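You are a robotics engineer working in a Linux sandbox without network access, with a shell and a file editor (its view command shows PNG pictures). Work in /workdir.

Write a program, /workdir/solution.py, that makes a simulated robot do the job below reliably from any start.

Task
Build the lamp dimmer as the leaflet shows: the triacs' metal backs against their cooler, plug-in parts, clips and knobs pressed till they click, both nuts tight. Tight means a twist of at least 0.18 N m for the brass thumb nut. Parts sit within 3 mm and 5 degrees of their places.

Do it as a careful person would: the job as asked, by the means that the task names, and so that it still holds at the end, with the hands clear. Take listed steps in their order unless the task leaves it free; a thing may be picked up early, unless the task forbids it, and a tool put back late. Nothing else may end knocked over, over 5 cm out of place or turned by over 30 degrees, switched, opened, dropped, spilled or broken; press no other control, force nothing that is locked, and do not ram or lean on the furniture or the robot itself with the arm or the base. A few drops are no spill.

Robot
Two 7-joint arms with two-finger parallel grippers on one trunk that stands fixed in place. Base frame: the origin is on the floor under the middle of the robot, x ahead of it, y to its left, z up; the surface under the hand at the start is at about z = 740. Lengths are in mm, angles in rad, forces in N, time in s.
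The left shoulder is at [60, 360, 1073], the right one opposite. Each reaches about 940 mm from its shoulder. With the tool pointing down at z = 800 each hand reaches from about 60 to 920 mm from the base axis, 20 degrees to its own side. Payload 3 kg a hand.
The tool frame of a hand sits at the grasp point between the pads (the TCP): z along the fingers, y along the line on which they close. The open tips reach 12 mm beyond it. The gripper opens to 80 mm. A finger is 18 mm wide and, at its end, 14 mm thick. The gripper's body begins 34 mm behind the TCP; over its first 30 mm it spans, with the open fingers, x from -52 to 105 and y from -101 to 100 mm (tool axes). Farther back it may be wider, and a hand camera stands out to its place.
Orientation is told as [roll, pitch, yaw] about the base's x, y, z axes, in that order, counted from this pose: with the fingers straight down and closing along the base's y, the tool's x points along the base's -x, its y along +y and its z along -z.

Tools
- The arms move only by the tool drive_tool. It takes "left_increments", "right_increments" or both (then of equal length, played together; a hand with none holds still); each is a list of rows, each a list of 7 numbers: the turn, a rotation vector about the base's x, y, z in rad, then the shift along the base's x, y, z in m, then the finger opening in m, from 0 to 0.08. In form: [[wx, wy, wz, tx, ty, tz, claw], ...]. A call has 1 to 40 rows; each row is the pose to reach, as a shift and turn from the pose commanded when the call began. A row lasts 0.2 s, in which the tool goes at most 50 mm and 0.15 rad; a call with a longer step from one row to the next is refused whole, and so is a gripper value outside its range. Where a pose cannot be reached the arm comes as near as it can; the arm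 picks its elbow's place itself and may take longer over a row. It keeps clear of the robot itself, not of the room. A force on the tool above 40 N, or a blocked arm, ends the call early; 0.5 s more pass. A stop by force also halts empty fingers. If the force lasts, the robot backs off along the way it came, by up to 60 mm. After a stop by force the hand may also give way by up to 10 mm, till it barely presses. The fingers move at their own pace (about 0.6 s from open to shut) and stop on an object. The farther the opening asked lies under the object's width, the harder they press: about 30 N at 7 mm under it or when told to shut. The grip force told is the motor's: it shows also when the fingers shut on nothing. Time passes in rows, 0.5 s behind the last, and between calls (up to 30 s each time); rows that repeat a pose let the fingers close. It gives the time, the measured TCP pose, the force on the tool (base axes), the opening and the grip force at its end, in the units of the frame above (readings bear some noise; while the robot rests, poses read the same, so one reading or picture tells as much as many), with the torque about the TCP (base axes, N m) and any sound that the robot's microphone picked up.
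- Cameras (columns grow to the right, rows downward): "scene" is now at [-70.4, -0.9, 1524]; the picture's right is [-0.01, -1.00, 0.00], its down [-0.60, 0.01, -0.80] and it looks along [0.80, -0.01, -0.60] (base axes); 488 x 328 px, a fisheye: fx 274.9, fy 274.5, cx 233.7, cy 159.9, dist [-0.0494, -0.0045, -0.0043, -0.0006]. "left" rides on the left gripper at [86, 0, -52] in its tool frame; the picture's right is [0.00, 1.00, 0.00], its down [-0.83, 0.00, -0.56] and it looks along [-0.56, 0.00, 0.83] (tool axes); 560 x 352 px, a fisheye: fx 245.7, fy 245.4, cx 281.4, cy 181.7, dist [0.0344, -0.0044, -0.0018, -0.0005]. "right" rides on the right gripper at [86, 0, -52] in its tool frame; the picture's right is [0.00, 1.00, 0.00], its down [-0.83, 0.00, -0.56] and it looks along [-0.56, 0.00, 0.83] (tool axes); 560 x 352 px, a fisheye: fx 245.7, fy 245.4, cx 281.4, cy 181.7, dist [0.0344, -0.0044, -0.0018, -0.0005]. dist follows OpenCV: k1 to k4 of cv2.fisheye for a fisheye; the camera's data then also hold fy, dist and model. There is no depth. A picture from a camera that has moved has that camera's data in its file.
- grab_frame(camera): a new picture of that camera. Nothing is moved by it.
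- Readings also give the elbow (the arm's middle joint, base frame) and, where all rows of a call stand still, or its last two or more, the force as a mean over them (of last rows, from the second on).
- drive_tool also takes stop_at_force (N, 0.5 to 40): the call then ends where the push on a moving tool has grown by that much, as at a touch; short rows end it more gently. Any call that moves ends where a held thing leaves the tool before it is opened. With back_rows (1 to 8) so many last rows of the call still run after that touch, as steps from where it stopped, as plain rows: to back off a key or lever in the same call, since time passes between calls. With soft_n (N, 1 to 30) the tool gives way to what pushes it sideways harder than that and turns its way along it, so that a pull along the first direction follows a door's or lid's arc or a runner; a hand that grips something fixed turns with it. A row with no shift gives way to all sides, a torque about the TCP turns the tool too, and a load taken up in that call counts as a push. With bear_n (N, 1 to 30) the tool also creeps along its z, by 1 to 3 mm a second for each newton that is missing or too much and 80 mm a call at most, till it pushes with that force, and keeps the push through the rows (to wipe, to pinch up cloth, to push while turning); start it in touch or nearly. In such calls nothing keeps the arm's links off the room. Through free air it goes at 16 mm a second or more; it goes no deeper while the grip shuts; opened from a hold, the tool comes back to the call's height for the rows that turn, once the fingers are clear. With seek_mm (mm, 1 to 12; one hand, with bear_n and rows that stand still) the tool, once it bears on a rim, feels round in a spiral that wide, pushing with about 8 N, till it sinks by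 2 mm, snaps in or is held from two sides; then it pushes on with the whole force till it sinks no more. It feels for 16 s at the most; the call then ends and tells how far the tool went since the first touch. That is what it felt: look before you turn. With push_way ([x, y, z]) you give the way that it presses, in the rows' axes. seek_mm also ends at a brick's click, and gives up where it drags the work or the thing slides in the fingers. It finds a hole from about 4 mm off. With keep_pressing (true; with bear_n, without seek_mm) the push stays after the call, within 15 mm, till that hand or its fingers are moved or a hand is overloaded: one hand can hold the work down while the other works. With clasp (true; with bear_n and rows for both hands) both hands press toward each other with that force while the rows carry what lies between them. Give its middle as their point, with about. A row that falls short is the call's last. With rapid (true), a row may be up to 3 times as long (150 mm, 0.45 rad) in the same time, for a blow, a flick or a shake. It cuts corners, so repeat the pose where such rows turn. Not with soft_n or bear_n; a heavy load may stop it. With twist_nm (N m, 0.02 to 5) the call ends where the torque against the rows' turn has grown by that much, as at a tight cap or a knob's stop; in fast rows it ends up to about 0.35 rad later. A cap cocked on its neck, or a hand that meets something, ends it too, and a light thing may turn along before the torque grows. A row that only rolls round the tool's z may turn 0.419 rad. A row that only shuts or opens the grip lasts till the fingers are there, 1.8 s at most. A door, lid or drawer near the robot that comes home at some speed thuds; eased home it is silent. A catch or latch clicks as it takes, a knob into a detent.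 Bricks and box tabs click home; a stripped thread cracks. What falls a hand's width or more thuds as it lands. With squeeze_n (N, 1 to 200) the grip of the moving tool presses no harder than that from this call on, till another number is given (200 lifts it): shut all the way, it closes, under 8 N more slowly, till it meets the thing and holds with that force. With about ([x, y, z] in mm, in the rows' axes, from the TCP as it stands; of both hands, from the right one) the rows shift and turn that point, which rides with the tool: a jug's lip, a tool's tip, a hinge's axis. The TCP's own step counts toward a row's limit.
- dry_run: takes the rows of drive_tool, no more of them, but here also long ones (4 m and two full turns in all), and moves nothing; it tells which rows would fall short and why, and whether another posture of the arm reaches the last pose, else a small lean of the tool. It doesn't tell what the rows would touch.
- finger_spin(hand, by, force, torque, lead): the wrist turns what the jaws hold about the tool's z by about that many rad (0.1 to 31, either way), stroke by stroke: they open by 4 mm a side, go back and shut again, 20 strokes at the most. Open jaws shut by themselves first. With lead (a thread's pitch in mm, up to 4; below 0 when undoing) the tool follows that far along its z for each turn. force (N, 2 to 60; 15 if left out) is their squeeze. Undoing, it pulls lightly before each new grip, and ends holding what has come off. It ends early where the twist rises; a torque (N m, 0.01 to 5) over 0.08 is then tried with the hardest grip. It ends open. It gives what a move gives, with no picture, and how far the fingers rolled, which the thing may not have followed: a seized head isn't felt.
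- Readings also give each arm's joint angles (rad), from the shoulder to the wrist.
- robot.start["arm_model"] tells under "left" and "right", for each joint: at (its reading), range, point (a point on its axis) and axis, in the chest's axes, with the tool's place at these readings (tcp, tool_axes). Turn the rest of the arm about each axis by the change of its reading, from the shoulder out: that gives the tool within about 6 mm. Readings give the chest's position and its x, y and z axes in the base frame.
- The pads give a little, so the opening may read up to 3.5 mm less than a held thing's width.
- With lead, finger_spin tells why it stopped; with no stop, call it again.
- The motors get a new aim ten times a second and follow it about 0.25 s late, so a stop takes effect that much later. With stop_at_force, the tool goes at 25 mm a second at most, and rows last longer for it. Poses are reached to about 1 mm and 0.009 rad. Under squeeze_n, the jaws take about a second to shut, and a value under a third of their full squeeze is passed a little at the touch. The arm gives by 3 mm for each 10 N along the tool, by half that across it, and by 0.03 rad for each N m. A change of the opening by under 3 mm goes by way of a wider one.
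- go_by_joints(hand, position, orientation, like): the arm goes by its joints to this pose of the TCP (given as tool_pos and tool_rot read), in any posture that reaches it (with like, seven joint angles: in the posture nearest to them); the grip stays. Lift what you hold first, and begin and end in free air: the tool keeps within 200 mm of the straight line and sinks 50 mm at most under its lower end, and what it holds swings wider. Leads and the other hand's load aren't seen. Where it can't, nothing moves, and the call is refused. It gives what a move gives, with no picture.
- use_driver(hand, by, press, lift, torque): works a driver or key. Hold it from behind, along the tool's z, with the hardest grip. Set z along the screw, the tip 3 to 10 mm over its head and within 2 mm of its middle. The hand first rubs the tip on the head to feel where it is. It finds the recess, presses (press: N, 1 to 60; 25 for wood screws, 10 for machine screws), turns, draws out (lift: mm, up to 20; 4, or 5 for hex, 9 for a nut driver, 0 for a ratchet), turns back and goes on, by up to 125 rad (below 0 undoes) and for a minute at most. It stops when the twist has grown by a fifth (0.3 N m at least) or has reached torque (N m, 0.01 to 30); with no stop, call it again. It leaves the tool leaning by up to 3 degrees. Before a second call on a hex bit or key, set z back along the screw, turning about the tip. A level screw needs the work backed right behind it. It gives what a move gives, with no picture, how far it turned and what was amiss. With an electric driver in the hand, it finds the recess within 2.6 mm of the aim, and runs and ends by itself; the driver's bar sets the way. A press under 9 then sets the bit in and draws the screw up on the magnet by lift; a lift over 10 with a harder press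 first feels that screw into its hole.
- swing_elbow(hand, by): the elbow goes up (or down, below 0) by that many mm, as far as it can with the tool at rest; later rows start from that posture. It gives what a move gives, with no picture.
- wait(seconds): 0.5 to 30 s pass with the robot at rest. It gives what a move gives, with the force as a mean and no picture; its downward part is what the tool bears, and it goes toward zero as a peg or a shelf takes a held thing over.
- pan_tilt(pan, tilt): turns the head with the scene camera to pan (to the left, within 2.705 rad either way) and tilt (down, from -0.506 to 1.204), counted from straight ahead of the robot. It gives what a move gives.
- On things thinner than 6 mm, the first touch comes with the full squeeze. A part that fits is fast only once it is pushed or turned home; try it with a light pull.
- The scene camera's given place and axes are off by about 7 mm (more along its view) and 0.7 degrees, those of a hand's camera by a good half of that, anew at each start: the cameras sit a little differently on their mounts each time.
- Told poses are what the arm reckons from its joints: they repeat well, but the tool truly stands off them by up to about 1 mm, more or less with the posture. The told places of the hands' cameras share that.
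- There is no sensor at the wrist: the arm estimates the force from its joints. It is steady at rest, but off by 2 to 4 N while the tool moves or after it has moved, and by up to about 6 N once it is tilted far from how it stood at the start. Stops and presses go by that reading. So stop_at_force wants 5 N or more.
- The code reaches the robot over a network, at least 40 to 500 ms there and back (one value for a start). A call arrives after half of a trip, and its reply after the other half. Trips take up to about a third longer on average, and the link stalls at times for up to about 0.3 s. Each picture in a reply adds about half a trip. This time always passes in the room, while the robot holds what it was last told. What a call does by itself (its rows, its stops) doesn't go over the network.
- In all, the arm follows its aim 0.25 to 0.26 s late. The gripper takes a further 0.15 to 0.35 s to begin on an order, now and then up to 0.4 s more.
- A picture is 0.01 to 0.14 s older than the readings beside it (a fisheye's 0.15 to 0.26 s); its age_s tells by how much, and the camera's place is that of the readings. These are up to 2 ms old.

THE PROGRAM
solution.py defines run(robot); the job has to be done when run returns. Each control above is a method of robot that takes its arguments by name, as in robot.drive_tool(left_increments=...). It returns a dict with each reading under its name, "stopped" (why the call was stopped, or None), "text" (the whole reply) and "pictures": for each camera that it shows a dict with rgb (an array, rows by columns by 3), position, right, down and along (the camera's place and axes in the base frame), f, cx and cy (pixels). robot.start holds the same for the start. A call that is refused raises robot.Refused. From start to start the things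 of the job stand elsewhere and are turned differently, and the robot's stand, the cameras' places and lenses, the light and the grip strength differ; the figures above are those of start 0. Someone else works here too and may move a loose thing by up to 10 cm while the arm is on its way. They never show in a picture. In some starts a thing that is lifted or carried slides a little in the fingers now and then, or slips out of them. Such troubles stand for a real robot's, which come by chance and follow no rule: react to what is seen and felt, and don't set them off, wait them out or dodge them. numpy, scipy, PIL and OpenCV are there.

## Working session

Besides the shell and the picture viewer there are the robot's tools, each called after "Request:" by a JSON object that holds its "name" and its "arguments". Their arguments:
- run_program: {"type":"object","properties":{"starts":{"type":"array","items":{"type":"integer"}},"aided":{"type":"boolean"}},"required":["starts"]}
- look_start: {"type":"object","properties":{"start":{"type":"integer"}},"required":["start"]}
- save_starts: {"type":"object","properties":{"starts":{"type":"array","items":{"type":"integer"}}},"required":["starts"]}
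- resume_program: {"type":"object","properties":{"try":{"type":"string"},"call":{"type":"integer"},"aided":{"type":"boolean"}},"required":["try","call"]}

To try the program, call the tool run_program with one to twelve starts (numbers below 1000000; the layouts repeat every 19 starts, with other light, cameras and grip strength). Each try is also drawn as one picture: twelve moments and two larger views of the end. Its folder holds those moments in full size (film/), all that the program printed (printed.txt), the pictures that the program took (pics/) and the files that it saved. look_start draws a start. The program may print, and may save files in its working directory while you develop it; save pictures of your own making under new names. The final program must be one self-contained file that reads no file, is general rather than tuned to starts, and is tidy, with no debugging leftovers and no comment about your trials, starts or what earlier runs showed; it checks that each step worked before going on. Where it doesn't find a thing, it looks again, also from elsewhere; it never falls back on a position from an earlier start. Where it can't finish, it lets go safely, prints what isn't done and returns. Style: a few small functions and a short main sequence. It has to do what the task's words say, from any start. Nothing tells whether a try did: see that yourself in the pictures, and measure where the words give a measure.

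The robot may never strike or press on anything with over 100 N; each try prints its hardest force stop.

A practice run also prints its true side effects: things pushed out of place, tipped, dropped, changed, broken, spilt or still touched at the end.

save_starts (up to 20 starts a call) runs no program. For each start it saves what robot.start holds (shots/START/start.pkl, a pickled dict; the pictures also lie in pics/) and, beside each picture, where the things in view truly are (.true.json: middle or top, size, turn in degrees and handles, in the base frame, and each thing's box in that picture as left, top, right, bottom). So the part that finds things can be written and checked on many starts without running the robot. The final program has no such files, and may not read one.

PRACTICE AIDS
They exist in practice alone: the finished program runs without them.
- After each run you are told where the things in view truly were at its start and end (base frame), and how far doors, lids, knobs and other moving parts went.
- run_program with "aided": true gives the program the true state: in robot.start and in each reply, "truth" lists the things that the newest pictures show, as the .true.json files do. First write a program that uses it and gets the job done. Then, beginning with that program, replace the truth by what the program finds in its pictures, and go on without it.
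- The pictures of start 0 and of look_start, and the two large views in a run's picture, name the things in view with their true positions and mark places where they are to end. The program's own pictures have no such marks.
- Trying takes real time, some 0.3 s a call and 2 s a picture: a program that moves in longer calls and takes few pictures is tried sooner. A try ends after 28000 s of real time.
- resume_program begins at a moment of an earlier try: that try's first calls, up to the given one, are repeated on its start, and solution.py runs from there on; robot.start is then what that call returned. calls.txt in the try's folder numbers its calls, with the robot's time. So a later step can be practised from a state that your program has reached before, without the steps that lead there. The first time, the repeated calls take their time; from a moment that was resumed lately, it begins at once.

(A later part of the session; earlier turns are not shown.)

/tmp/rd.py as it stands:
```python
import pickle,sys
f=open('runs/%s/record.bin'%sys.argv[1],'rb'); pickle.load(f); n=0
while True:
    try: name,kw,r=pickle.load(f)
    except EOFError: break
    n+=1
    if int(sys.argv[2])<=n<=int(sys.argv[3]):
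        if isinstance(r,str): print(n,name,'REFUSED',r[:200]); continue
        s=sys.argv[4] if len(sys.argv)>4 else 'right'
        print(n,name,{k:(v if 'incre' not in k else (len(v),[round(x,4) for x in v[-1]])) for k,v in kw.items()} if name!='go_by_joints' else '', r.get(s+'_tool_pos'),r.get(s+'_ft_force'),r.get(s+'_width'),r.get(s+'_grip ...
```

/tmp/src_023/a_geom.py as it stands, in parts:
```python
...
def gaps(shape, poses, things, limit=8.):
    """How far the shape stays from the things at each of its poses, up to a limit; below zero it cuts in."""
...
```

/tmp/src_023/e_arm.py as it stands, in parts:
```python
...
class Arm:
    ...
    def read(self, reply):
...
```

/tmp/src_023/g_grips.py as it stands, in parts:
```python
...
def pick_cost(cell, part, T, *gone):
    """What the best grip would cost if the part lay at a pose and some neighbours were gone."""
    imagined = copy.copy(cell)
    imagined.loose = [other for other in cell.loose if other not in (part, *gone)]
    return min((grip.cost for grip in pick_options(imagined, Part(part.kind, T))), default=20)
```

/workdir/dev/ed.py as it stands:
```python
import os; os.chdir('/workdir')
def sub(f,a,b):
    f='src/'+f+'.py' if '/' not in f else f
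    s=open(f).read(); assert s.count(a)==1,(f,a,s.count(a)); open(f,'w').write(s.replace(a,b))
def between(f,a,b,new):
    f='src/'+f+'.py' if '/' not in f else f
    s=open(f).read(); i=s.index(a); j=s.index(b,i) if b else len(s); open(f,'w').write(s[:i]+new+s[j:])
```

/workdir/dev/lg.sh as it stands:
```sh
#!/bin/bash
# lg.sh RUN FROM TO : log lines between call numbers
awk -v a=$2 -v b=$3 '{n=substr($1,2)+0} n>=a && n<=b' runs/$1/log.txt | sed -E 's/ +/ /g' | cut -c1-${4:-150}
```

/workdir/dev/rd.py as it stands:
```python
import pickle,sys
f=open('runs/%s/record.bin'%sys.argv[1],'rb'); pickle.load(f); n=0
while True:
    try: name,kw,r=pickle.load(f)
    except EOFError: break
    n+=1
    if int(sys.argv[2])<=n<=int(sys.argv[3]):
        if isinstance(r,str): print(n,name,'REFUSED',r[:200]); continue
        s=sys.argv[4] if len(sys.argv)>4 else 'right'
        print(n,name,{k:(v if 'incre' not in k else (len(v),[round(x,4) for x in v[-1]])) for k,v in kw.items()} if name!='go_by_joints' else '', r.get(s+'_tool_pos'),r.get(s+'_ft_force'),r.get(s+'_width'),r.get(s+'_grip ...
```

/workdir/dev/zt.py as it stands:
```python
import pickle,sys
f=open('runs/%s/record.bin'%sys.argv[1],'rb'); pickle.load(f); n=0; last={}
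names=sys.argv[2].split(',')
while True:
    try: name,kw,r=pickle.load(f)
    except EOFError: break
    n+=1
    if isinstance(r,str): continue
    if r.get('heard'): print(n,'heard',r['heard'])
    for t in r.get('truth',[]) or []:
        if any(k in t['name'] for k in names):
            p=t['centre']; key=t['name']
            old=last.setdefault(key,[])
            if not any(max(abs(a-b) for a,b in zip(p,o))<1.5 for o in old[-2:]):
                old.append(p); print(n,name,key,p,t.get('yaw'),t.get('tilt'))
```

Request:
{"name": "run_program", "arguments": {"starts": [47,49,50,52,56,41,42,43], "aided": true}}

```text
start 47: the program ran to its end; ended at 2099 s after 915 calls; force stops 0; side effects: none; picture: runs/023_start47/film.png
truly, at the start (base frame, mm): dimmer board middle [765.0, -329.0, 792.0], turned -169.0 degrees; triac cooler middle [573.0, -262.0, 760.0], turned -113.0 degrees; dimmer cover middle [717.0, 351.0, 794.0], turned 109.0 degrees; power triac middle [540.0, -145.0, 766.0], turned -90.0 degrees; power triac middle [540.0, -190.0, 766.0], turned -90.0 degrees; spring clip middle [573.0, -123.0, 761.0], turned 162.0 degrees; spring clip middle [600.0, -190.0, 763.0], turned -90.0 degrees; ring choke middle [553.0, 349.0, 769.0], turned -94.0 degrees; ring choke middle [755.0, 81.0, 755.0], turned -11.0 degrees; mains capacitor middle [568.0, 426.0, 745.0], turned 82.0 degrees; mains capacitor middle [504.0, 272.0, 753.0], turned 38.0 degrees; plug-in fuse middle [529.0, 428.0, 745.0], turned 159.0 degrees; brass thumb nut middle [506.0, -246.0, 755.0], turned 9.0 degrees; brass thumb nut middle [499.0, -398.0, 747.0], turned 130.0 degrees; dimmer knob middle [608.0, 162.0, 756.0], turned 31.0 degrees; dimmer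 knob middle [571.0, 261.0, 756.0], turned -72.0 degrees
truly, at the end (base frame, mm): dimmer board middle [656.0, 15.0, 805.0], turned -90.0 degrees; triac cooler middle [697.0, 16.0, 784.0], turned -90.0 degrees; dimmer cover middle [655.0, 16.0, 806.0], turned -90.0 degrees; power triac middle [681.0, -7.0, 788.0], turned -90.0 degrees; power triac middle [682.0, 37.0, 789.0], turned -90.0 degrees; spring clip middle [684.0, -6.0, 805.0], turned 90.0 degrees; spring clip middle [684.0, 38.0, 805.0], turned -90.0 degrees; ring choke middle [652.0, -43.0, 791.0], turned -90.0 degrees; ring choke middle [652.0, 73.0, 790.0], turned 90.0 degrees; mains capacitor middle [644.0, -6.0, 785.0], turned -90.0 degrees; mains capacitor middle [645.0, 37.0, 785.0], turned 90.0 degrees; plug-in fuse middle [613.0, 16.0, 784.0], turned -90.0 degrees; brass thumb nut middle [655.0, -70.0, 834.0], turned -77.0 degrees; brass thumb nut middle [656.0, 100.0, 834.0], turned 163.0 degrees; dimmer knob middle [613.0, 55.0, 838.0], turned 50.0 degrees; dimmer knob middle [612.0, -25.0, 838.0], turned -87.0 degrees
Starting again with the triac: the right arm did not get there: stopped (right hand): the held thing left the tool; the commanded pose is now the measured one
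Starting again with the capacitor: the capacitor had no room to be taken
cpu 210 s, 321 MB

start 49: the program ran to its end; ended at 504 s after 327 calls; force stops 0; side effects: none; picture: runs/023_start49/film.png
truly, at the start (base frame, mm): dimmer board middle [660.0, -283.0, 795.0], turned -91.0 degrees; triac cooler middle [505.0, -270.0, 767.0], turned -94.0 degrees; dimmer cover middle [648.0, 373.0, 792.0], turned -54.0 degrees; power triac middle [440.0, -145.0, 766.0], turned -90.0 degrees; power triac middle [440.0, -190.0, 766.0], turned -90.0 degrees; spring clip middle [476.0, -161.0, 761.0], turned 14.0 degrees; spring clip middle [463.0, -227.0, 761.0], turned -113.0 degrees; ring choke middle [409.0, 231.0, 755.0], turned 65.0 degrees; ring choke middle [397.0, 414.0, 747.0], turned 168.0 degrees; mains capacitor middle [651.0, 165.0, 753.0], turned -7.0 degrees; mains capacitor middle [454.0, 53.0, 753.0], turned -3.0 degrees; plug-in fuse middle [477.0, 403.0, 750.0], turned 94.0 degrees; brass thumb nut middle [369.0, -301.0, 747.0], turned -173.0 degrees; brass thumb nut middle [445.0, -337.0, 755.0], turned -169.0 degrees; dimmer knob middle [481.0, 190.0, 756.0], turned -50.0 degrees; dimmer knob middle [503.0, 235.0, 756.0], turned -90.0 degrees
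truly, at the end (base frame, mm): dimmer board middle [556.0, 15.0, 805.0], turned -90.0 degrees; triac cooler middle [598.0, 15.0, 784.0], turned -90.0 degrees; dimmer cover middle [648.0, 373.0, 792.0], turned -54.0 degrees; power triac middle [582.0, -7.0, 789.0], turned -90.0 degrees; power triac middle [582.0, 37.0, 789.0], turned -90.0 degrees; spring clip middle [584.0, -7.0, 805.0], turned -90.0 degrees; spring clip middle [584.0, 37.0, 805.0], turned -91.0 degrees; ring choke middle [409.0, 231.0, 755.0], turned 65.0 degrees; ring choke middle [397.0, 414.0, 747.0], turned 168.0 degrees; mains capacitor middle [651.0, 165.0, 753.0], turned -7.0 degrees; mains capacitor middle [454.0, 53.0, 753.0], turned -3.0 degrees; plug-in fuse middle [477.0, 403.0, 750.0], turned 92.0 degrees; brass thumb nut middle [369.0, -301.0, 747.0], turned -173.0 degrees; brass thumb nut middle [445.0, -337.0, 755.0], turned -169.0 degrees; dimmer knob middle [481.0, 190.0, 756.0], turned -50.0 degrees; dimmer knob middle [503.0, 235.0, 756.0], turned -90.0 degrees
Traceback (most recent call last):
  File "solution.py", line 2030, in run
    try: main(r)
         ~~~~^^^
  File "solution.py", line 1997, in run
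    build_in(cell, missing(cell)[0])
    ~~~~~~~~^^^^^^^^^^^^^^^^^^^^^^^^
  File "solution.py", line 2079, in <lambda>
    g[name] = lambda *a, **k: f(old, sys._getframe(1).f_code.co_name, *a, **k)
                              ~^^^^^^^^^^^^^^^^^^^^^^^^^^^^^^^^^^^^^^^^^^^^^^^
  File "solution.py", line 2106, in _
    old(cell, kind)
    ~~~^^^^^^^^^^^^
  File "solution.py", line 1960, in build_in
    return seat_part(cell, *find(cell, kind, afresh=attempt % 4 == 3))
  File "solution.py", line 2079, in <lambda>
    g[name] = lambda *a, **k: f(old, sys._getframe(1).f_code.co_name, *a, **k)
                              ~^^^^^^^^^^^^^^^^^^^^^^^^^^^^^^^^^^^^^^^^^^^^^^^
  File "solution.py", line 2109, in _
    g['_seat'] = seat; old(cell, part, views, seat)
                       ~~~^^^^^^^^^^^^^^^^^^^^^^^^^
  File "solution.py", line 1922, in seat_part
    fast = not standing and put_in(cell, part, views, seat)
                            ~~~~~~^^^^^^^^^^^^^^^^^^^^^^^^^
  File "solution.py", line 1880, in put_in
    make_room(cell, part, views)
    ~~~~~~~~~^^^^^^^^^^^^^^^^^^^
  File "solution.py", line 1762, in make_room
    choices = sorted(remedies(cell, part, views), key=lambda choice: choice[0] + 2 * RANDOM.random())
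                     ~~~~~~~~^^^^^^^^^^^^^^^^^^^
  File "solution.py", line 2079, in <lambda>
    g[name] = lambda *a, **k: f(old, sys._getframe(1).f_code.co_name, *a, **k)
                              ~^^^^^^^^^^^^^^^^^^^^^^^^^^^^^^^^^^^^^^^^^^^^^^^
  File "solution.py", line 2112, in _
    r = old(cell, part, views)
  File "solution.py", line 1752, in remedies
    others = [other for other in cell.loose if other is not part] * (pick_cost(cell, part, part.T, *cell.loose) < 20)
             ~~~~~~~~~~~~~~~~~~~~~~~~~~~~~~~~~~~~~~~~~~~~~~~~~~~~~^~~~~~~~~~~~~~~~~~~~~~~~~~~~~~~~~~~~~~~~~~~~~~~~~~~
TypeError: can't multiply sequence by non-int of type 'numpy.bool'
cpu 137 s, 303 MB

start 50: the program ran to its end; ended at 1932 s after 930 calls; force stops 0; side effects: none; picture: runs/023_start50/film.png
truly, at the start (base frame, mm): dimmer board middle [761.0, -344.0, 791.0], turned 102.0 degrees; triac cooler middle [651.0, -290.0, 771.0], turned -90.0 degrees; dimmer cover middle [780.0, 270.0, 794.0], turned 100.0 degrees; power triac middle [590.0, -145.0, 766.0], turned -90.0 degrees; power triac middle [590.0, -190.0, 766.0], turned -90.0 degrees; spring clip middle [697.0, -171.0, 761.0], turned 134.0 degrees; spring clip middle [664.0, -194.0, 761.0], turned 148.0 degrees; ring choke middle [550.0, 130.0, 752.0], turned 0.0 degrees; ring choke middle [591.0, 407.0, 759.0], turned -22.0 degrees; mains capacitor middle [644.0, 380.0, 753.0], turned -114.0 degrees; mains capacitor middle [673.0, 303.0, 753.0], turned -87.0 degrees; plug-in fuse middle [533.0, 92.0, 745.0], turned 9.0 degrees; brass thumb nut middle [546.0, -252.0, 749.0], turned 42.0 degrees; brass thumb nut middle [527.0, -349.0, 747.0], turned -129.0 degrees; dimmer knob middle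 [634.0, 162.0, 756.0], turned -155.0 degrees; dimmer knob middle [630.0, 283.0, 756.0], turned -78.0 degrees
truly, at the end (base frame, mm): dimmer board middle [704.0, 14.0, 805.0], turned -90.0 degrees; triac cooler middle [746.0, 14.0, 784.0], turned -90.0 degrees; dimmer cover middle [704.0, 14.0, 806.0], turned -90.0 degrees; power triac middle [731.0, -7.0, 789.0], turned -90.0 degrees; spring clip middle [733.0, -8.0, 805.0], turned 90.0 degrees; spring clip middle [733.0, 36.0, 805.0], turned 90.0 degrees; ring choke middle [701.0, -44.0, 790.0], turned -90.0 degrees; ring choke middle [701.0, 72.0, 790.0], turned -90.0 degrees; mains capacitor middle [693.0, 35.0, 785.0], turned 90.0 degrees; mains capacitor middle [694.0, -6.0, 785.0], turned 90.0 degrees; plug-in fuse middle [661.0, 14.0, 785.0], turned 90.0 degrees; brass thumb nut middle [704.0, -70.0, 834.0], turned -62.0 degrees; brass thumb nut middle [705.0, 100.0, 834.0], turned -149.0 degrees; dimmer knob middle [661.0, 54.0, 838.0], turned -160.0 degrees; dimmer knob middle [662.0, -26.0, 838.0], turned -50.0 degrees
Starting again with the board: the board was not carried on: stopped in row 6 (right hand): the held thing left the tool; the commanded pose is now the measured one
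Starting again with the choke: the choke cannot be handed over as it sits
Starting again with the capacitor: the capacitor had no room to be taken
Starting again with the capacitor: the capacitor had no room to be taken
cpu 222 s, 385 MB

start 52: the program ran to its end; ended at 1947 s after 964 calls; force stops 0; side effects: none; picture: runs/023_start52/film.png
truly, at the start (base frame, mm): dimmer board middle [689.0, -177.0, 795.0], turned -37.0 degrees; triac cooler middle [551.0, -240.0, 771.0], turned -90.0 degrees; dimmer cover middle [719.0, 390.0, 793.0], turned -72.0 degrees; power triac middle [490.0, -95.0, 766.0], turned -90.0 degrees; power triac middle [490.0, -140.0, 766.0], turned -90.0 degrees; spring clip middle [550.0, -95.0, 763.0], turned -90.0 degrees; spring clip middle [550.0, -140.0, 763.0], turned -90.0 degrees; ring choke middle [485.0, 452.0, 753.0], turned -99.0 degrees; ring choke middle [692.0, 234.0, 755.0], turned -125.0 degrees; mains capacitor middle [446.0, 72.0, 749.0], turned 113.0 degrees; mains capacitor middle [466.0, 312.0, 753.0], turned 50.0 degrees; plug-in fuse middle [716.0, 121.0, 753.0], turned -117.0 degrees; brass thumb nut middle [490.0, -200.0, 755.0], turned 90.0 degrees; brass thumb nut middle [443.0, -235.0, 749.0], turned 53.0 degrees; dimmer knob middle [529.0, 227.0, 756.0], turned -172.0 degrees; dimmer knob middle [526.0, 343.0, 756.0], turned 36.0 degrees
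truly, at the end (base frame, mm): dimmer board middle [605.0, 66.0, 805.0], turned -90.0 degrees; triac cooler middle [646.0, 66.0, 784.0], turned -90.0 degrees; dimmer cover middle [604.0, 65.0, 806.0], turned -90.0 degrees; power triac middle [631.0, 43.0, 789.0], turned -90.0 degrees; power triac middle [631.0, 87.0, 789.0], turned -91.0 degrees; spring clip middle [633.0, 44.0, 805.0], turned -89.0 degrees; spring clip middle [633.0, 88.0, 805.0], turned -90.0 degrees; ring choke middle [601.0, 8.0, 790.0], turned -90.0 degrees; ring choke middle [601.0, 124.0, 790.0], turned 90.0 degrees; mains capacitor middle [594.0, 86.0, 785.0], turned -90.0 degrees; mains capacitor middle [594.0, 45.0, 785.0], turned -90.0 degrees; plug-in fuse middle [562.0, 66.0, 784.0], turned -90.0 degrees; brass thumb nut middle [605.0, -20.0, 834.0], turned 87.0 degrees; brass thumb nut middle [605.0, 150.0, 834.0], turned 131.0 degrees; dimmer knob middle [562.0, 106.0, 838.0], turned -178.0 degrees; dimmer knob middle [562.0, 26.0, 838.0], turned 15.0 degrees
Starting again with the choke: the choke had no room to be taken
Starting again with the capacitor: the capacitor had no room to be taken
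cpu 194 s, 330 MB

start 56: the program ran to its end; ended at 168 s after 92 calls; force stops 0; side effects: none; picture: runs/023_start56/film.png
truly, at the start (base frame, mm): dimmer board middle [632.0, -249.0, 795.0], turned 67.0 degrees; triac cooler middle [501.0, -240.0, 771.0], turned -90.0 degrees; dimmer cover middle [617.0, 325.0, 794.0], turned -90.0 degrees; power triac middle [440.0, -95.0, 766.0], turned -90.0 degrees; power triac middle [440.0, -140.0, 766.0], turned -90.0 degrees; spring clip middle [547.0, -109.0, 761.0], turned 139.0 degrees; spring clip middle [499.0, -174.0, 761.0], turned -179.0 degrees; ring choke middle [401.0, 201.0, 753.0], turned 6.0 degrees; ring choke middle [700.0, 77.0, 755.0], turned 43.0 degrees; mains capacitor middle [453.0, 479.0, 745.0], turned -41.0 degrees; mains capacitor middle [525.0, 481.0, 745.0], turned 119.0 degrees; plug-in fuse middle [447.0, 395.0, 764.0], turned 31.0 degrees; brass thumb nut middle [448.0, -251.0, 755.0], turned -53.0 degrees; brass thumb nut middle [452.0, -325.0, 749.0], turned 54.0 degrees; dimmer knob middle [519.0, 207.0, 756.0], turned -118.0 degrees; dimmer knob middle [517.0, 310.0, 756.0], turned 75.0 degrees
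truly, at the end (base frame, mm): dimmer board middle [555.0, 64.0, 805.0], turned -90.0 degrees; triac cooler middle [501.0, -240.0, 771.0], turned -90.0 degrees; dimmer cover middle [617.0, 325.0, 794.0], turned -90.0 degrees; power triac middle [440.0, -95.0, 766.0], turned -90.0 degrees; power triac middle [440.0, -140.0, 766.0], turned -90.0 degrees; spring clip middle [547.0, -109.0, 761.0], turned 139.0 degrees; spring clip middle [499.0, -174.0, 761.0], turned -179.0 degrees; ring choke middle [401.0, 201.0, 753.0], turned 6.0 degrees; ring choke middle [700.0, 77.0, 755.0], turned 43.0 degrees; brass thumb nut middle [448.0, -251.0, 755.0], turned -53.0 degrees; brass thumb nut middle [452.0, -325.0, 749.0], turned 54.0 degrees; dimmer knob middle [519.0, 207.0, 756.0], turned -118.0 degrees; dimmer knob middle [517.0, 310.0, 756.0], turned 75.0 degrees; dimmer base middle [555.0, 65.0, 792.0], turned -90.0 degrees; dimmer kitting board middle [555.0, 65.0, 752.0], turned -90.0 degrees; leaflet middle [913.0, 160.0, 873.0], turned -100.0 degrees
Starting again with the triac: no clear way for the left arm
Starting again with the triac: no clear way for the left arm
Starting again with the triac: no clear way for the left arm
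Starting again with the triac: no clear way for the left arm
Starting again with the triac: no clear way for the left arm
Starting again with the triac: no clear way for the left arm
Starting again with the triac: no clear way for the left arm
Starting again with the triac: no clear way for the left arm
Starting again with the triac: no clear way for the left arm
Starting again with the triac: no clear way for the left arm
Starting again with the triac: no clear way for the left arm
Starting again with the triac: no clear way for the left arm
Starting again with the triac: no clear way for the left arm
Starting again with the triac: no clear way for the left arm
Starting again with the triac: no clear way for the left arm
Starting again with the triac: no clear way for the left arm
Starting again with the triac: no clear way for the left arm
Starting again with the triac: no clear way for the left arm
Starting again with the triac: no clear way for the left arm
Starting again with the triac: no clear way for the left arm
Giving up, as a triac could not be built in.
Not built in: triac, triac, cooler, clip, clip, choke, choke, fuse, capacitor, capacitor, cover, nut, nut, knob, knob
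cpu 67 s, 318 MB

start 41: the program ran to its end; ended at 3695 s after 1945 calls; force stops 4, the hardest at 40 N; side effects: none; picture: runs/023_start41/film.png
truly, at the start (base frame, mm): dimmer board middle [653.0, -254.0, 795.0], turned 36.0 degrees; triac cooler middle [501.0, -240.0, 771.0], turned -90.0 degrees; dimmer cover middle [644.0, 398.0, 794.0], turned 119.0 degrees; power triac middle [440.0, -95.0, 766.0], turned -90.0 degrees; power triac middle [440.0, -140.0, 766.0], turned -90.0 degrees; spring clip middle [518.0, -70.0, 761.0], turned 111.0 degrees; spring clip middle [520.0, -142.0, 761.0], turned -82.0 degrees; ring choke middle [459.0, 150.0, 755.0], turned -4.0 degrees; ring choke middle [405.0, 43.0, 754.0], turned -5.0 degrees; mains capacitor middle [431.0, 363.0, 757.0], turned 172.0 degrees; mains capacitor middle [371.0, 109.0, 745.0], turned 179.0 degrees; plug-in fuse middle [422.0, 156.0, 753.0], turned 170.0 degrees; brass thumb nut middle [393.0, -263.0, 749.0], turned -42.0 degrees; brass thumb nut middle [463.0, -325.0, 749.0], turned 158.0 degrees; dimmer knob middle [612.0, 217.0, 756.0], turned -150.0 degrees; dimmer knob middle [503.0, 285.0, 756.0], turned -90.0 degrees
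truly, at the end (base frame, mm): dimmer board middle [585.0, -104.0, 798.0], turned -70.0 degrees; triac cooler middle [624.0, -87.0, 778.0], turned -69.0 degrees; dimmer cover middle [644.0, 398.0, 794.0], turned 119.0 degrees; power triac middle [602.0, -72.0, 784.0], turned -69.0 degrees; spring clip middle [619.0, -114.0, 797.0], turned 110.0 degrees; spring clip middle [603.0, -73.0, 800.0], turned -69.0 degrees; ring choke middle [561.0, -49.0, 787.0], turned 110.0 degrees; ring choke middle [602.0, -158.0, 778.0], turned -70.0 degrees; mains capacitor middle [431.0, 364.0, 757.0], turned 173.0 degrees; mains capacitor middle [568.0, -86.0, 779.0], turned -70.0 degrees; plug-in fuse middle [509.0, 73.0, 765.0], turned 72.0 degrees; brass thumb nut middle [393.0, -263.0, 749.0], turned -42.0 degrees; brass thumb nut middle [463.0, -326.0, 749.0], turned 158.0 degrees; dimmer knob middle [612.0, 217.0, 756.0], turned -150.0 degrees; dimmer knob middle [503.0, 285.0, 756.0], turned -90.0 degrees; dimmer base middle [555.0, 64.0, 792.0], turned -90.0 degrees
Starting again with the fuse: no clear way for the left arm
Starting again with the capacitor: the right arm did not get there: stopped (right hand): the arm was blocked; the commanded pose is now the measured one
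Starting again with the fuse: the fuse is not where it was
Starting again with the fuse: the fuse is not where it was
Starting again with the fuse: the fuse is not where it was
Starting again with the fuse: the hand met something on its way to the fuse
Starting again with the fuse: the hand met something on its way to the fuse
Starting again with the fuse: the hand met something on its way to the fuse
Starting again with the fuse: the fuse does not go in
Starting again with the fuse: the fuse is not where it was
Starting again with the fuse: the fuse has slid too far in the fingers
Starting again with the fuse: the fuse did not stay in its seat
Starting again with the fuse: the fuse had no room to be taken
Starting again with the fuse: the fuse did not stay in its seat
Starting again with the fuse: the fuse had no room to be taken
Starting again with the fuse: the fuse had no room to be taken
Starting again with the fuse: no fuse is to be seen
Starting again with the fuse: no fuse is to be seen
Starting again with the fuse: no fuse is to be seen
Starting again with the fuse: no fuse is to be seen
Starting again with the fuse: no fuse is to be seen
Starting again with the fuse: no fuse is to be seen
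Giving up, as a fuse could not be built in.
Not built in: fuse, capacitor, capacitor, cover, nut, nut, knob, knob
cpu 647 s, 319 MB

start 42: the program ran to its end; ended at 501 s after 299 calls; force stops 0; side effects: none; picture: runs/023_start42/film.png
truly, at the start (base frame, mm): dimmer board middle [714.0, -243.0, 791.0], turned 177.0 degrees; triac cooler middle [535.0, -254.0, 760.0], turned -112.0 degrees; dimmer cover middle [696.0, 309.0, 794.0], turned -169.0 degrees; power triac middle [490.0, -145.0, 766.0], turned -90.0 degrees; power triac middle [490.0, -190.0, 766.0], turned -90.0 degrees; spring clip middle [590.0, -174.0, 761.0], turned -73.0 degrees; spring clip middle [522.0, -193.0, 761.0], turned -113.0 degrees; ring choke middle [492.0, 57.0, 755.0], turned -69.0 degrees; ring choke middle [447.0, 56.0, 752.0], turned -14.0 degrees; mains capacitor middle [744.0, 67.0, 753.0], turned -150.0 degrees; mains capacitor middle [442.0, 174.0, 754.0], turned 166.0 degrees; plug-in fuse middle [468.0, 252.0, 753.0], turned 175.0 degrees; brass thumb nut middle [429.0, -227.0, 747.0], turned 38.0 degrees; brass thumb nut middle [445.0, -360.0, 749.0], turned -156.0 degrees; dimmer knob middle [524.0, 191.0, 756.0], turned -59.0 degrees; dimmer knob middle [546.0, 286.0, 756.0], turned -25.0 degrees
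truly, at the end (base frame, mm): dimmer board middle [606.0, 16.0, 805.0], turned -90.0 degrees; triac cooler middle [647.0, 15.0, 784.0], turned -90.0 degrees; dimmer cover middle [696.0, 309.0, 794.0], turned -169.0 degrees; power triac middle [632.0, -6.0, 788.0], turned -90.0 degrees; power triac middle [632.0, 38.0, 789.0], turned -90.0 degrees; spring clip middle [634.0, -6.0, 805.0], turned -89.0 degrees; spring clip middle [634.0, 38.0, 805.0], turned -90.0 degrees; ring choke middle [492.0, 57.0, 755.0], turned -69.0 degrees; ring choke middle [446.0, 57.0, 752.0], turned -15.0 degrees; mains capacitor middle [744.0, 67.0, 753.0], turned -150.0 degrees; mains capacitor middle [442.0, 174.0, 753.0], turned 166.0 degrees; plug-in fuse middle [468.0, 252.0, 753.0], turned 175.0 degrees; brass thumb nut middle [429.0, -227.0, 747.0], turned 38.0 degrees; brass thumb nut middle [445.0, -360.0, 749.0], turned -156.0 degrees; dimmer knob middle [524.0, 191.0, 756.0], turned -59.0 degrees; dimmer knob middle [546.0, 286.0, 756.0], turned -25.0 degrees
Traceback (most recent call last):
  File "solution.py", line 2030, in run
    try: main(r)
         ~~~~^^^
  File "solution.py", line 1997, in run
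    build_in(cell, missing(cell)[0])
    ~~~~~~~~^^^^^^^^^^^^^^^^^^^^^^^^
  File "solution.py", line 2079, in <lambda>
    g[name] = lambda *a, **k: f(old, sys._getframe(1).f_code.co_name, *a, **k)
                              ~^^^^^^^^^^^^^^^^^^^^^^^^^^^^^^^^^^^^^^^^^^^^^^^
  File "solution.py", line 2106, in _
    old(cell, kind)
    ~~~^^^^^^^^^^^^
  File "solution.py", line 1960, in build_in
    return seat_part(cell, *find(cell, kind, afresh=attempt % 4 == 3))
  File "solution.py", line 2079, in <lambda>
    g[name] = lambda *a, **k: f(old, sys._getframe(1).f_code.co_name, *a, **k)
                              ~^^^^^^^^^^^^^^^^^^^^^^^^^^^^^^^^^^^^^^^^^^^^^^^
  File "solution.py", line 2109, in _
    g['_seat'] = seat; old(cell, part, views, seat)
                       ~~~^^^^^^^^^^^^^^^^^^^^^^^^^
  File "solution.py", line 1922, in seat_part
    fast = not standing and put_in(cell, part, views, seat)
                            ~~~~~~^^^^^^^^^^^^^^^^^^^^^^^^^
  File "solution.py", line 1880, in put_in
    make_room(cell, part, views)
    ~~~~~~~~~^^^^^^^^^^^^^^^^^^^
  File "solution.py", line 1762, in make_room
    choices = sorted(remedies(cell, part, views), key=lambda choice: choice[0] + 2 * RANDOM.random())
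                     ~~~~~~~~^^^^^^^^^^^^^^^^^^^
  File "solution.py", line 2079, in <lambda>
    g[name] = lambda *a, **k: f(old, sys._getframe(1).f_code.co_name, *a, **k)
                              ~^^^^^^^^^^^^^^^^^^^^^^^^^^^^^^^^^^^^^^^^^^^^^^^
  File "solution.py", line 2112, in _
    r = old(cell, part, views)
  File "solution.py", line 1752, in remedies
    others = [other for other in cell.loose if other is not part] * (pick_cost(cell, part, part.T, *cell.loose) < 20)
             ~~~~~~~~~~~~~~~~~~~~~~~~~~~~~~~~~~~~~~~~~~~~~~~~~~~~~^~~~~~~~~~~~~~~~~~~~~~~~~~~~~~~~~~~~~~~~~~~~~~~~~~~
TypeError: can't multiply sequence by non-int of type 'numpy.bool'
cpu 107 s, 352 MB

start 43: the program ran to its end; ended at 546 s after 359 calls; force stops 0; side effects: none; picture: runs/023_start43/film.png
truly, at the start (base frame, mm): dimmer board middle [721.0, -177.0, 795.0], turned 122.0 degrees; triac cooler middle [535.0, -229.0, 760.0], turned -77.0 degrees; dimmer cover middle [719.0, 412.0, 793.0], turned -167.0 degrees; power triac middle [490.0, -95.0, 766.0], turned -90.0 degrees; power triac middle [490.0, -140.0, 766.0], turned -90.0 degrees; spring clip middle [550.0, -95.0, 763.0], turned -90.0 degrees; spring clip middle [592.0, -147.0, 761.0], turned 129.0 degrees; ring choke middle [427.0, 408.0, 747.0], turned 77.0 degrees; ring choke middle [460.0, 70.0, 755.0], turned 77.0 degrees; mains capacitor middle [706.0, 109.0, 753.0], turned 78.0 degrees; mains capacitor middle [759.0, 281.0, 752.0], turned 32.0 degrees; plug-in fuse middle [528.0, 440.0, 753.0], turned -85.0 degrees; brass thumb nut middle [443.0, -114.0, 749.0], turned -150.0 degrees; brass thumb nut middle [443.0, -373.0, 747.0], turned -1.0 degrees; dimmer knob middle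 [661.0, 229.0, 756.0], turned 156.0 degrees; dimmer knob middle [574.0, 252.0, 756.0], turned 163.0 degrees
truly, at the end (base frame, mm): dimmer board middle [606.0, 65.0, 805.0], turned -90.0 degrees; triac cooler middle [647.0, 65.0, 784.0], turned -90.0 degrees; dimmer cover middle [719.0, 412.0, 793.0], turned -167.0 degrees; power triac middle [632.0, 44.0, 789.0], turned -90.0 degrees; power triac middle [632.0, 87.0, 789.0], turned -90.0 degrees; spring clip middle [634.0, 43.0, 805.0], turned -90.0 degrees; spring clip middle [634.0, 87.0, 805.0], turned 90.0 degrees; ring choke middle [427.0, 408.0, 747.0], turned 77.0 degrees; ring choke middle [602.0, 123.0, 790.0], turned 90.0 degrees; mains capacitor middle [706.0, 109.0, 753.0], turned 78.0 degrees; mains capacitor middle [759.0, 281.0, 752.0], turned 31.0 degrees; plug-in fuse middle [528.0, 440.0, 753.0], turned -85.0 degrees; brass thumb nut middle [443.0, -114.0, 749.0], turned -150.0 degrees; brass thumb nut middle [443.0, -373.0, 747.0], turned -1.0 degrees; dimmer knob middle [661.0, 229.0, 756.0], turned 156.0 degrees; dimmer knob middle [574.0, 252.0, 756.0], turned 163.0 degrees
Traceback (most recent call last):
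  File "solution.py", line 2030, in run
    try: main(r)
         ~~~~^^^
  File "solution.py", line 1997, in run
    build_in(cell, missing(cell)[0])
    ~~~~~~~~^^^^^^^^^^^^^^^^^^^^^^^^
  File "solution.py", line 2079, in <lambda>
    g[name] = lambda *a, **k: f(old, sys._getframe(1).f_code.co_name, *a, **k)
                              ~^^^^^^^^^^^^^^^^^^^^^^^^^^^^^^^^^^^^^^^^^^^^^^^
  File "solution.py", line 2106, in _
    old(cell, kind)
    ~~~^^^^^^^^^^^^
  File "solution.py", line 1960, in build_in
    return seat_part(cell, *find(cell, kind, afresh=attempt % 4 == 3))
  File "solution.py", line 2079, in <lambda>
    g[name] = lambda *a, **k: f(old, sys._getframe(1).f_code.co_name, *a, **k)
                              ~^^^^^^^^^^^^^^^^^^^^^^^^^^^^^^^^^^^^^^^^^^^^^^^
  File "solution.py", line 2109, in _
    g['_seat'] = seat; old(cell, part, views, seat)
                       ~~~^^^^^^^^^^^^^^^^^^^^^^^^^
  File "solution.py", line 1922, in seat_part
    fast = not standing and put_in(cell, part, views, seat)
                            ~~~~~~^^^^^^^^^^^^^^^^^^^^^^^^^
  File "solution.py", line 1880, in put_in
    make_room(cell, part, views)
    ~~~~~~~~~^^^^^^^^^^^^^^^^^^^
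  File "solution.py", line 1762, in make_room
    choices = sorted(remedies(cell, part, views), key=lambda choice: choice[0] + 2 * RANDOM.random())
                     ~~~~~~~~^^^^^^^^^^^^^^^^^^^
  File "solution.py", line 2079, in <lambda>
    g[name] = lambda *a, **k: f(old, sys._getframe(1).f_code.co_name, *a, **k)
                              ~^^^^^^^^^^^^^^^^^^^^^^^^^^^^^^^^^^^^^^^^^^^^^^^
  File "solution.py", line 2112, in _
    r = old(cell, part, views)
  File "solution.py", line 1752, in remedies
    others = [other for other in cell.loose if other is not part] * (pick_cost(cell, part, part.T, *cell.loose) < 20)
             ~~~~~~~~~~~~~~~~~~~~~~~~~~~~~~~~~~~~~~~~~~~~~~~~~~~~~^~~~~~~~~~~~~~~~~~~~~~~~~~~~~~~~~~~~~~~~~~~~~~~~~~~
TypeError: can't multiply sequence by non-int of type 'numpy.bool'
cpu 106 s, 309 MB
```

```bash
cd /workdir; cat > /tmp/e.py <<'E'
exec(open('dev/ed.py').read())
sub('h_steps','''    others = [other for other in cell.loose if other is not part] * (pick_cost(cell, part, part.T, *cell.loose) < 20)
    near = [(gaps(part.shape, part.T[None], [other], 130)[0], other) for other in others]
''','''    neighbours = cell.loose if pick_cost(cell, part, part.T, *cell.loose) < 20 else []
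    near = [(gaps(part.shape, part.T[None], [other], 130)[0], other) for other in neighbours if other is not part]
''')
E
python3 /tmp/e.py; dev/lg.sh 023_start56 0 999 170 | head -40; python3 dev/rd.py 023_start56 62 92 left | cut -c1-200
```

```text
[32] SURVEY boar(314,77) cool(305,-53) cove(-260,62) capa(-416,-29) chok(-136,-153) nut(316,-107) capa(-413,-100) nut(390,-102) chok(-12,144) knob(-245,-37) knob(-142,-35
[32] BOARD [ t=38 ]
[37] 1 study board 2.1/0.63 [39671] true [-0.3, -0.1, -0.1] tilt 0/0
[37] plan 2.6+2.4 right w10/19 tilt 10 [ 14. -11. 15.] place tilt 10 [ 14. -11. 15.]
[42] 2 grasp board 2.3/0.72 moved 0.7 mm 0.1 deg true [0.3, 0.4, 0.0] tilt 0/0
[44] 3 grasp board 2.2/0.70 moved 0.4 mm 0.1 deg true [0.3, 0.2, -0.0] tilt 0/0
[49] grasp w 9.8 of 10 F [ 1. -2. -0.] g 30
[53] 4 in_hand board 1.1/0.61 moved 0.1 mm 0.2 deg true [0.5, -0.4, 0.9] tilt 0/0
[59] 5 in_hand board 1.2/0.62 moved 0.4 mm 0.2 deg true [0.8, -0.5, 0.8] tilt 0/0
[64] 6 in_hand board 1.2/0.60 moved 0.4 mm 0.2 deg true [0.4, -1.0, 0.3] tilt 0/0
[68] push 7 N went 72.1 of 74.4 off [-0.1 -0.1 0.4] F [ 0. -1. 0.] w 9.8 stop 
[68] misfit [-0.1 -0.1 0.4] 0.4 0.3676572817886381
[72] 7 put_in board 2.1/0.65 moved 0.3 mm 0.3 deg true [0.6, -0.7, 0.2] tilt 0/0
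[72] misfit [-0.1 -0.4 0.4] 0.1 0.4290524145700374
[72] TRIAC [ t=128 ]
[72] TROUBLE no clear way for the left arm
[72] -- clear_hands
[73] TROUBLE no clear way for the left arm
[73] -- clear_hands
[74] TROUBLE no clear way for the left arm
[74] -- clear_hands
[75] TROUBLE no clear way for the left arm
[75] -- clear_hands
[76] TROUBLE no clear way for the left arm
[76] -- clear_hands
[77] TROUBLE no clear way for the left arm
[77] -- clear_hands
[78] TROUBLE no clear way for the left arm
[78] -- clear_hands
[79] TROUBLE no clear way for the left arm
[79] -- clear_hands
[80] TROUBLE no clear way for the left arm
[80] -- clear_hands
[81] TROUBLE no clear way for the left arm
[81] -- clear_hands
[82] TROUBLE no clear way for the left arm
[82] -- clear_hands
[83] TROUBLE no clear way for the left arm
[83] -- clear_hands
[84] TROUBLE no clear way for the left arm
62 drive_tool {'right_increments': (2, [-0.0026, -0.0028, 0.0053, 0.0008, 0.0007, 0.0, 0.0])} [326.3, 26.3, 946.0] [-0.7, -0.9, -0.8] 79.5 0.0 None 
63 grab_frame {'camera': 'left'} None None None None None 
64 grab_frame {'camera': 'right'} None None None None None 
65 drive_tool {'right_increments': (2, [-0.0013, -0.0031, -0.0061, -0.0002, 0.0001, 0.0006, 0.0])} [326.4, 26.3, 946.0] [0.1, 0.1, -1.4] 79.5 0.1 None 
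66 drive_tool {'right_increments': (2, [0.0017, 0.0038, -0.0004, -0.0002, -0.0006, -0.0008, 0.0])} [326.3, 26.3, 946.0] [0.1, 1.0, -1.6] 79.5 0.2 None 
67 drive_tool {'right_increments': (2, [0.0017, 0.0038, -0.0004, -0.0004, -0.0003, 0.0, 0.0])} [326.4, 26.3, 946.0] [-0.1, 0.5, -1.3] 79.5 0.0 None 
68 drive_tool {'right_increments': (27, [0.0, 0.0, 0.0, 0.0, 0.0, -0.0744, 0.0]), 'stop_at_force': 7} [326.3, 26.3, 946.0] [-0.1, -0.3, 0.2] 79.5 0.1 stopped in row 27 (right hand): the force on the t
69 drive_tool {'right_increments': (1, [0.0, 0.0, 0.0, 0.0, 0.0, 0.0, 0.019])} [326.3, 26.3, 946.0] [-0.7, -0.7, -0.1] 79.5 0.2 None 
70 drive_tool {'right_increments': (4, [0.0, 0.0, 0.0, 0.0002, 0.0105, 0.0591, 0.019])} [326.3, 26.3, 946.0] [0.5, 0.1, 0.1] 79.5 0.0 None 
71 grab_frame {'camera': 'left'} None None None None None 
72 grab_frame {'camera': 'right'} None None None None None 
73 drive_tool {'left_increments': (1, [0.0, 0.0, 0.0, 0.0, 0.0, 0.0, 0.08])} [326.3, 26.3, 946.0] [1.5, -0.6, 0.0] 79.5 0.1 None 
74 drive_tool {'left_increments': (1, [0.0, 0.0, 0.0, 0.0, 0.0, 0.0, 0.08])} [326.3, 26.3, 946.0] [1.8, -0.3, 0.8] 79.5 0.0 None 
75 drive_tool {'left_increments': (1, [0.0, 0.0, 0.0, 0.0, 0.0, 0.0, 0.08])} [326.3, 26.3, 946.0] [2.5, -0.7, 0.6] 79.5 0.0 None 
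76 drive_tool {'left_increments': (1, [0.0, 0.0, 0.0, 0.0, 0.0, 0.0, 0.08])} [326.3, 26.3, 946.0] [2.0, -0.9, 1.2] 79.5 0.0 None 
77 drive_tool {'left_increments': (1, [0.0, 0.0, 0.0, 0.0, 0.0, 0.0, 0.08])} [326.3, 26.3, 946.0] [1.3, -1.1, 1.7] 79.5 0.1 None 
78 drive_tool {'left_increments': (1, [0.0, 0.0, 0.0, 0.0, 0.0, 0.0, 0.08])} [326.3, 26.3, 946.0] [1.4, -1.1, 1.4] 79.5 0.2 None 
79 drive_tool {'left_increments': (1, [0.0, 0.0, 0.0, 0.0, 0.0, 0.0, 0.08])} [326.3, 26.3, 946.0] [0.9, -1.0, 1.2] 79.5 0.0 None 
80 drive_tool {'left_increments': (1, [0.0, 0.0, 0.0, 0.0, 0.0, 0.0, 0.08])} [326.3, 26.3, 946.0] [0.8, -0.8, 1.0] 79.5 0.1 None 
81 drive_tool {'left_increments': (1, [0.0, 0.0, 0.0, 0.0, 0.0, 0.0, 0.08])} [326.3, 26.3, 946.0] [0.4, -0.7, 1.1] 79.5 0.0 None 
82 drive_tool {'left_increments': (1, [0.0, 0.0, 0.0, 0.0, 0.0, 0.0, 0.08])} [326.3, 26.3, 946.0] [-0.6, -1.3, 0.9] 79.5 0.0 None 
83 drive_tool {'left_increments': (1, [0.0, 0.0, 0.0, 0.0, 0.0, 0.0, 0.08])} [326.3, 26.3, 946.0] [-0.6, -1.3, 0.7] 79.5 0.0 None 
84 drive_tool {'left_increments': (1, [0.0, 0.0, 0.0, 0.0, 0.0, 0.0, 0.08])} [326.3, 26.3, 946.0] [-0.8, -1.2, 0.2] 79.5 0.0 None 
85 drive_tool {'left_increments': (1, [0.0, 0.0, 0.0, 0.0, 0.0, 0.0, 0.08])} [326.3, 26.3, 946.0] [-1.1, -1.1, 0.0] 79.5 0.1 None 
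86 drive_tool {'left_increments': (1, [0.0, 0.0, 0.0, 0.0, 0.0, 0.0, 0.08])} [326.3, 26.3, 946.0] [-0.5, -0.5, -0.1] 79.5 0.0 None 
87 drive_tool {'left_increments': (1, [0.0, 0.0, 0.0, 0.0, 0.0, 0.0, 0.08])} [326.3, 26.3, 946.0] [-1.1, -1.5, -0.2] 79.5 0.0 None 
88 drive_tool {'left_increments': (1, [0.0, 0.0, 0.0, 0.0, 0.0, 0.0, 0.08])} [326.3, 26.3, 946.0] [-1.3, -1.8, -0.5] 79.5 0.1 None 
89 drive_tool {'left_increments': (1, [0.0, 0.0, 0.0, 0.0, 0.0, 0.0, 0.08])} [326.3, 26.3, 946.0] [-1.3, -1.6, -0.4] 79.5 0.1 None 
90 drive_tool {'left_increments': (1, [0.0, 0.0, 0.0, 0.0, 0.0, 0.0, 0.08])} [326.3, 26.3, 946.0] [-1.0, -1.4, -0.8] 79.5 0.1 None 
91 drive_tool {'left_increments': (1, [0.0, 0.0, 0.0, 0.0, 0.0, 0.0, 0.08])} [326.3, 26.3, 946.0] [-0.8, -1.1, -0.3] 79.5 0.2 None 
92 drive_tool {'left_increments': (1, [0.0, 0.0, 0.0, 0.0, 0.0, 0.0, 0.08])} [326.3, 26.3, 946.0] [-1.3, -0.8, -1.2] 79.5 0.1 None 
```

```bash
cd /workdir; grep -n "FUSE" runs/023_start41/log.txt | head -2; awk '/FUSE/{f=1} f' runs/023_start41/log.txt | sed -E 's/ +/ /g' | cut -c1-170 | head -70; python3 dev/zt.py 023_start41 board | tail -30
```

```text
126:[399] FUSE [ t=701 ]
221:[668] FUSE [ t=1196 ]
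[399] FUSE [ t=701 ]
[408] 69 study fuse 3.1/0.67 [1547] true [0.5, 0.2, -0.2] tilt 90/84
[408] plan 5.8+6.1 left w24/33 tilt 44 [-0. 11. 16.] place tilt 40 [-0. 11. 16.]
[412] 70 grasp fuse 3.3/0.61 moved 1.1 mm 7.9 deg true [-0.1, 0.2, 0.8] tilt 90/90
[414] 71 grasp fuse 4.0/0.66 moved 0.6 mm 2.4 deg true [0.1, -0.3, 0.0] tilt 90/83
[419] grasp w 23.5 of 24 F [-3. 1. 1.] g 21
[420] TROUBLE no clear way for the left arm
[420] -- clear_hands
[423] -- put_down
[426] push 6 N went 13.8 of 33.0 off [-91.9 -98.5 -25.6] F [-0. 2. 0.] w 23.5 stop 
[433] 72 study fuse 3.1/0.62 [1598, 1301] true [-1.4, -0.0, 1.7] tilt 90/90
[433] plan 2.9+2.8 left w24/33 tilt 10 [ 0. -13. 7.] -> right w10 place tilt 0 [ 0. -0. 26.]
[437] 73 grasp fuse 3.4/0.76 moved 0.7 mm 0.8 deg true [-1.2, 0.5, 1.3] tilt 90/90
[439] 74 grasp fuse 3.5/0.68 moved 0.5 mm 1.1 deg true [-0.6, 0.4, 1.1] tilt 90/90
[444] grasp w 23.2 of 24 F [-1. 3. 2.] g 21
[445] -- hand_over
[450] 75 in_hand fuse 2.6/0.57 moved 1.8 mm 1.4 deg true [-2.1, 1.8, 0.2] tilt 69/71
[452] 76 grasp fuse 1.8/0.51 moved 0.6 mm 2.8 deg true [-2.2, 1.4, 0.5] tilt 69/70
[454] 77 grasp fuse 2.2/0.61 moved 2.0 mm 4.7 deg true [-0.2, 0.2, 1.3] tilt 69/69
[459] grasp w 8.9 of 10 F [2. 2. 2.] g 21
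[466] 78 in_hand fuse 1.3/0.44 moved 1.1 mm 2.5 deg true [-0.6, -0.1, -1.4] tilt 1/2
[466] 79 in_hand fuse 1.2/0.37 moved 1.9 mm 4.8 deg true [0.3, -0.4, -0.3] tilt 1/3
[472] 80 in_hand fuse 3.0/0.64 moved 1.8 mm 3.1 deg true [-0.9, 1.9, 0.1] tilt 1/2
[477] 81 in_hand fuse 2.3/0.62 moved 0.5 mm 0.6 deg true [-1.2, 1.7, -0.0] tilt 1/0
[481] push 7 N went 10.9 of 16.1 off [-0. -0.4 3.2] F [ 1. 1. -1.] w 8.9 stop 
[482] push 15 N went 2.5 of 7.2 off [ 0.4 -0.5 0.7] F [-1. -2. 6.] w 8.9 snap
[486] 82 put_in fuse 1.6/0.58 moved 0.8 mm 1.7 deg true [-0.1, 1.7, 0.6] tilt 1/1
[486] misfit [-0.1 0.1 0.8] 1.5 0.7795533107757819
[486] CAPACITOR [ t=863 ]
[491] 83 study capac 3.9/0.71 [2309, 1905] true [-0.1, 0.4, 0.2] tilt 90/90
[491] plan 3.0+1.9 right w26/35 tilt 20 [-0. 12. 5.] -> left w10 place tilt 10 [ 2. 0. 20.]
[496] 84 grasp capac 3.5/0.77 moved 1.9 mm 0.7 deg true [-1.9, 0.7, 0.6] tilt 90/90
[498] 85 grasp capac 3.6/0.68 moved 1.1 mm 1.3 deg true [-1.1, -0.0, 0.5] tilt 90/91
[503] grasp w 25.7 of 26 F [ 1. 1. -1.] g 21
[504] -- hand_over
[511] 86 in_hand capac 3.0/0.51 moved 0.8 mm 0.7 deg true [-0.4, 0.2, 0.8] tilt 36/36
[513] 87 grasp capac 3.7/0.63 moved 0.7 mm 2.5 deg true [-0.0, 0.4, 0.2] tilt 36/37
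[515] 88 grasp capac 3.8/0.55 moved 0.6 mm 3.2 deg true [0.2, 0.5, 0.4] tilt 36/37
[520] grasp w 10.0 of 10 F [-3. 1. 0.] g 20
[526] 89 in_hand capac 3.1/0.48 moved 0.3 mm 1.2 deg true [0.3, -0.3, -0.4] tilt 1/1
[532] 90 in_hand capac 3.0/0.47 moved 0.3 mm 1.7 deg true [-0.4, -0.2, -1.1] tilt 2/2
[537] 91 in_hand capac 3.0/0.48 moved 1.2 mm 1.7 deg true [-0.4, -0.5, -1.2] tilt 0/2
[542] 92 in_hand capac 2.9/0.45 moved 0.4 mm 2.0 deg true [-0.3, -0.3, -1.6] tilt 2/2
[546] push 7 N went 4.2 of 15.4 off [-0.1 -0.6 9.2] F [-2. 1. 1.] w 10.0 stop 
[547] push 15 N went 6.3 of 13.2 off [ 0.2 -0.2 2.8] F [-2. 1. 2.] w 10.0 stop snap
[551] 93 put_in capac 3.1/0.53 moved 0.5 mm 0.4 deg true [-0.3, 0.1, -2.8] tilt 4/0
[551] misfit [ 0.2 -0.4 3.3] 0.3 3.2504369798527932
[551] -- press_home
[553] TROUBLE the right arm did not get there: stopped (right hand): the arm was blocked; the commanded pose is now the measured one
[553] -- clear_hands
[561] 94 study capac 3.3/0.55 [1337, 1283] true [-0.3, 0.3, -0.1] tilt 4/3
[564] 95 study capac 2.8/0.57 [1313, 1262] true [-0.2, 0.5, -0.4] tilt 4/3
[566] 96 study capac 2.8/0.56 [1313, 1246] true [-0.2, 0.4, -0.4] tilt 4/3
[568] 97 study capac 2.8/0.59 [1204, 1156] true [-0.2, 0.4, -0.5] tilt 4/3
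[568] plan 2.0+2.2 left w10/19 tilt 13 [-2. 0. 20.] place tilt 10 [-2. 0. 20.]
[572] 98 grasp capac 3.6/0.77 moved 0.6 mm 1.8 deg true [-0.2, 0.2, -1.0] tilt 4/3
[574] 99 grasp capac 3.4/0.63 moved 1.5 mm 2.9 deg true [-0.7, -0.3, -1.6] tilt 4/3
[579] grasp w 10.0 of 10 F [ 0. -0. 2.] g 21
[582] 100 in_hand capac 2.7/0.40 moved 0.3 mm 0.2 deg true [0.1, -0.6, -0.3] tilt 1/0
[587] 101 in_hand capac 2.6/0.34 moved 1.2 mm 2.3 deg true [-0.4, -1.2, -0.5] tilt 1/1
[592] 102 in_hand capac 2.8/0.38 moved 1.0 mm 1.5 deg true [0.4, -2.6, -0.5] tilt 0/2
[597] 103 in_hand capac 2.8/0.43 moved 0.5 mm 0.9 deg true [0.1, -3.0, -0.5] tilt 0/1
[601] push 7 N went 0.7 of 14.7 off [-0.4 -0.1 12. ] F [-0. 4. 0.] w 10.0 stop 
[602] push 15 N went 11.5 of 16.0 off [0.1 0.3 0.5] F [-5. 5. 11.] w 10.0 
[603] push 28 N went 3.1 of 8.5 off [ 0.6 -0.4 -2.6] F [-8. 8. 22.] w 10.0 
[605] 104 in_hand capac 3.0/0.37 moved 1.3 mm 4.3 deg true [0.3, 0.1, 1.2] tilt 1/4
[605] misfit [ 0.4 -1.8 -1.7] 3.6 -1.7330167356324182
[609] 105 put_in capac 3.1/0.56 moved 1.7 mm 3.4 deg true [0.2, 0.5, 0.6] tilt 1/5
[609] misfit [ 1. -2.3 -0.1] 5.5 -0.10738207815518308
[609] -- press_home
1 go_by_joints dimmer board [653.0, -254.0, 795.0] 36.0 0
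37 grab_frame dimmer kitting board [555.0, 65.0, 752.0] -90.0 0
50 drive_tool dimmer board [652.0, -254.0, 871.0] 37.0 0
51 go_by_joints dimmer board [653.0, -254.0, 940.0] 37.0 0
52 go_by_joints dimmer board [554.0, 65.0, 908.0] -90.0 0
54 drive_tool dimmer board [554.0, 65.0, 881.0] -90.0 0
60 drive_tool dimmer board [555.0, 64.0, 878.0] -90.0 0
67 drive_tool dimmer board [556.0, 64.0, 805.0] -90.0 0
115 heard snap
154 heard snap
231 heard snap
268 heard snap
269 drive_tool dimmer board [556.0, 66.0, 805.0] -90.0 0
331 heard snap
395 heard snap
482 heard snap
547 heard snap
580 drive_tool dimmer board [561.0, 62.0, 877.0] -90.0 11
581 go_by_joints dimmer board [562.0, 63.0, 842.0] -90.0 12
583 drive_tool dimmer board [557.0, 61.0, 816.0] -90.0 7
588 drive_tool dimmer board [555.0, 61.0, 813.0] -90.0 6
602 drive_tool dimmer board [555.0, 63.0, 805.0] -90.0 0
648 drive_tool dimmer board [557.0, 63.0, 805.0] -90.0 0
725 drive_tool dimmer board [564.0, 64.0, 864.0] -90.0 19
727 go_by_joints dimmer board [565.0, 64.0, 926.0] -90.0 28
728 heard pop
728 go_by_joints dimmer board [576.0, -104.0, 798.0] -73.0 5
798 go_by_joints dimmer board [581.0, -104.0, 798.0] -71.0 5
807 drive_tool dimmer board [584.0, -104.0, 798.0] -70.0 4
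```

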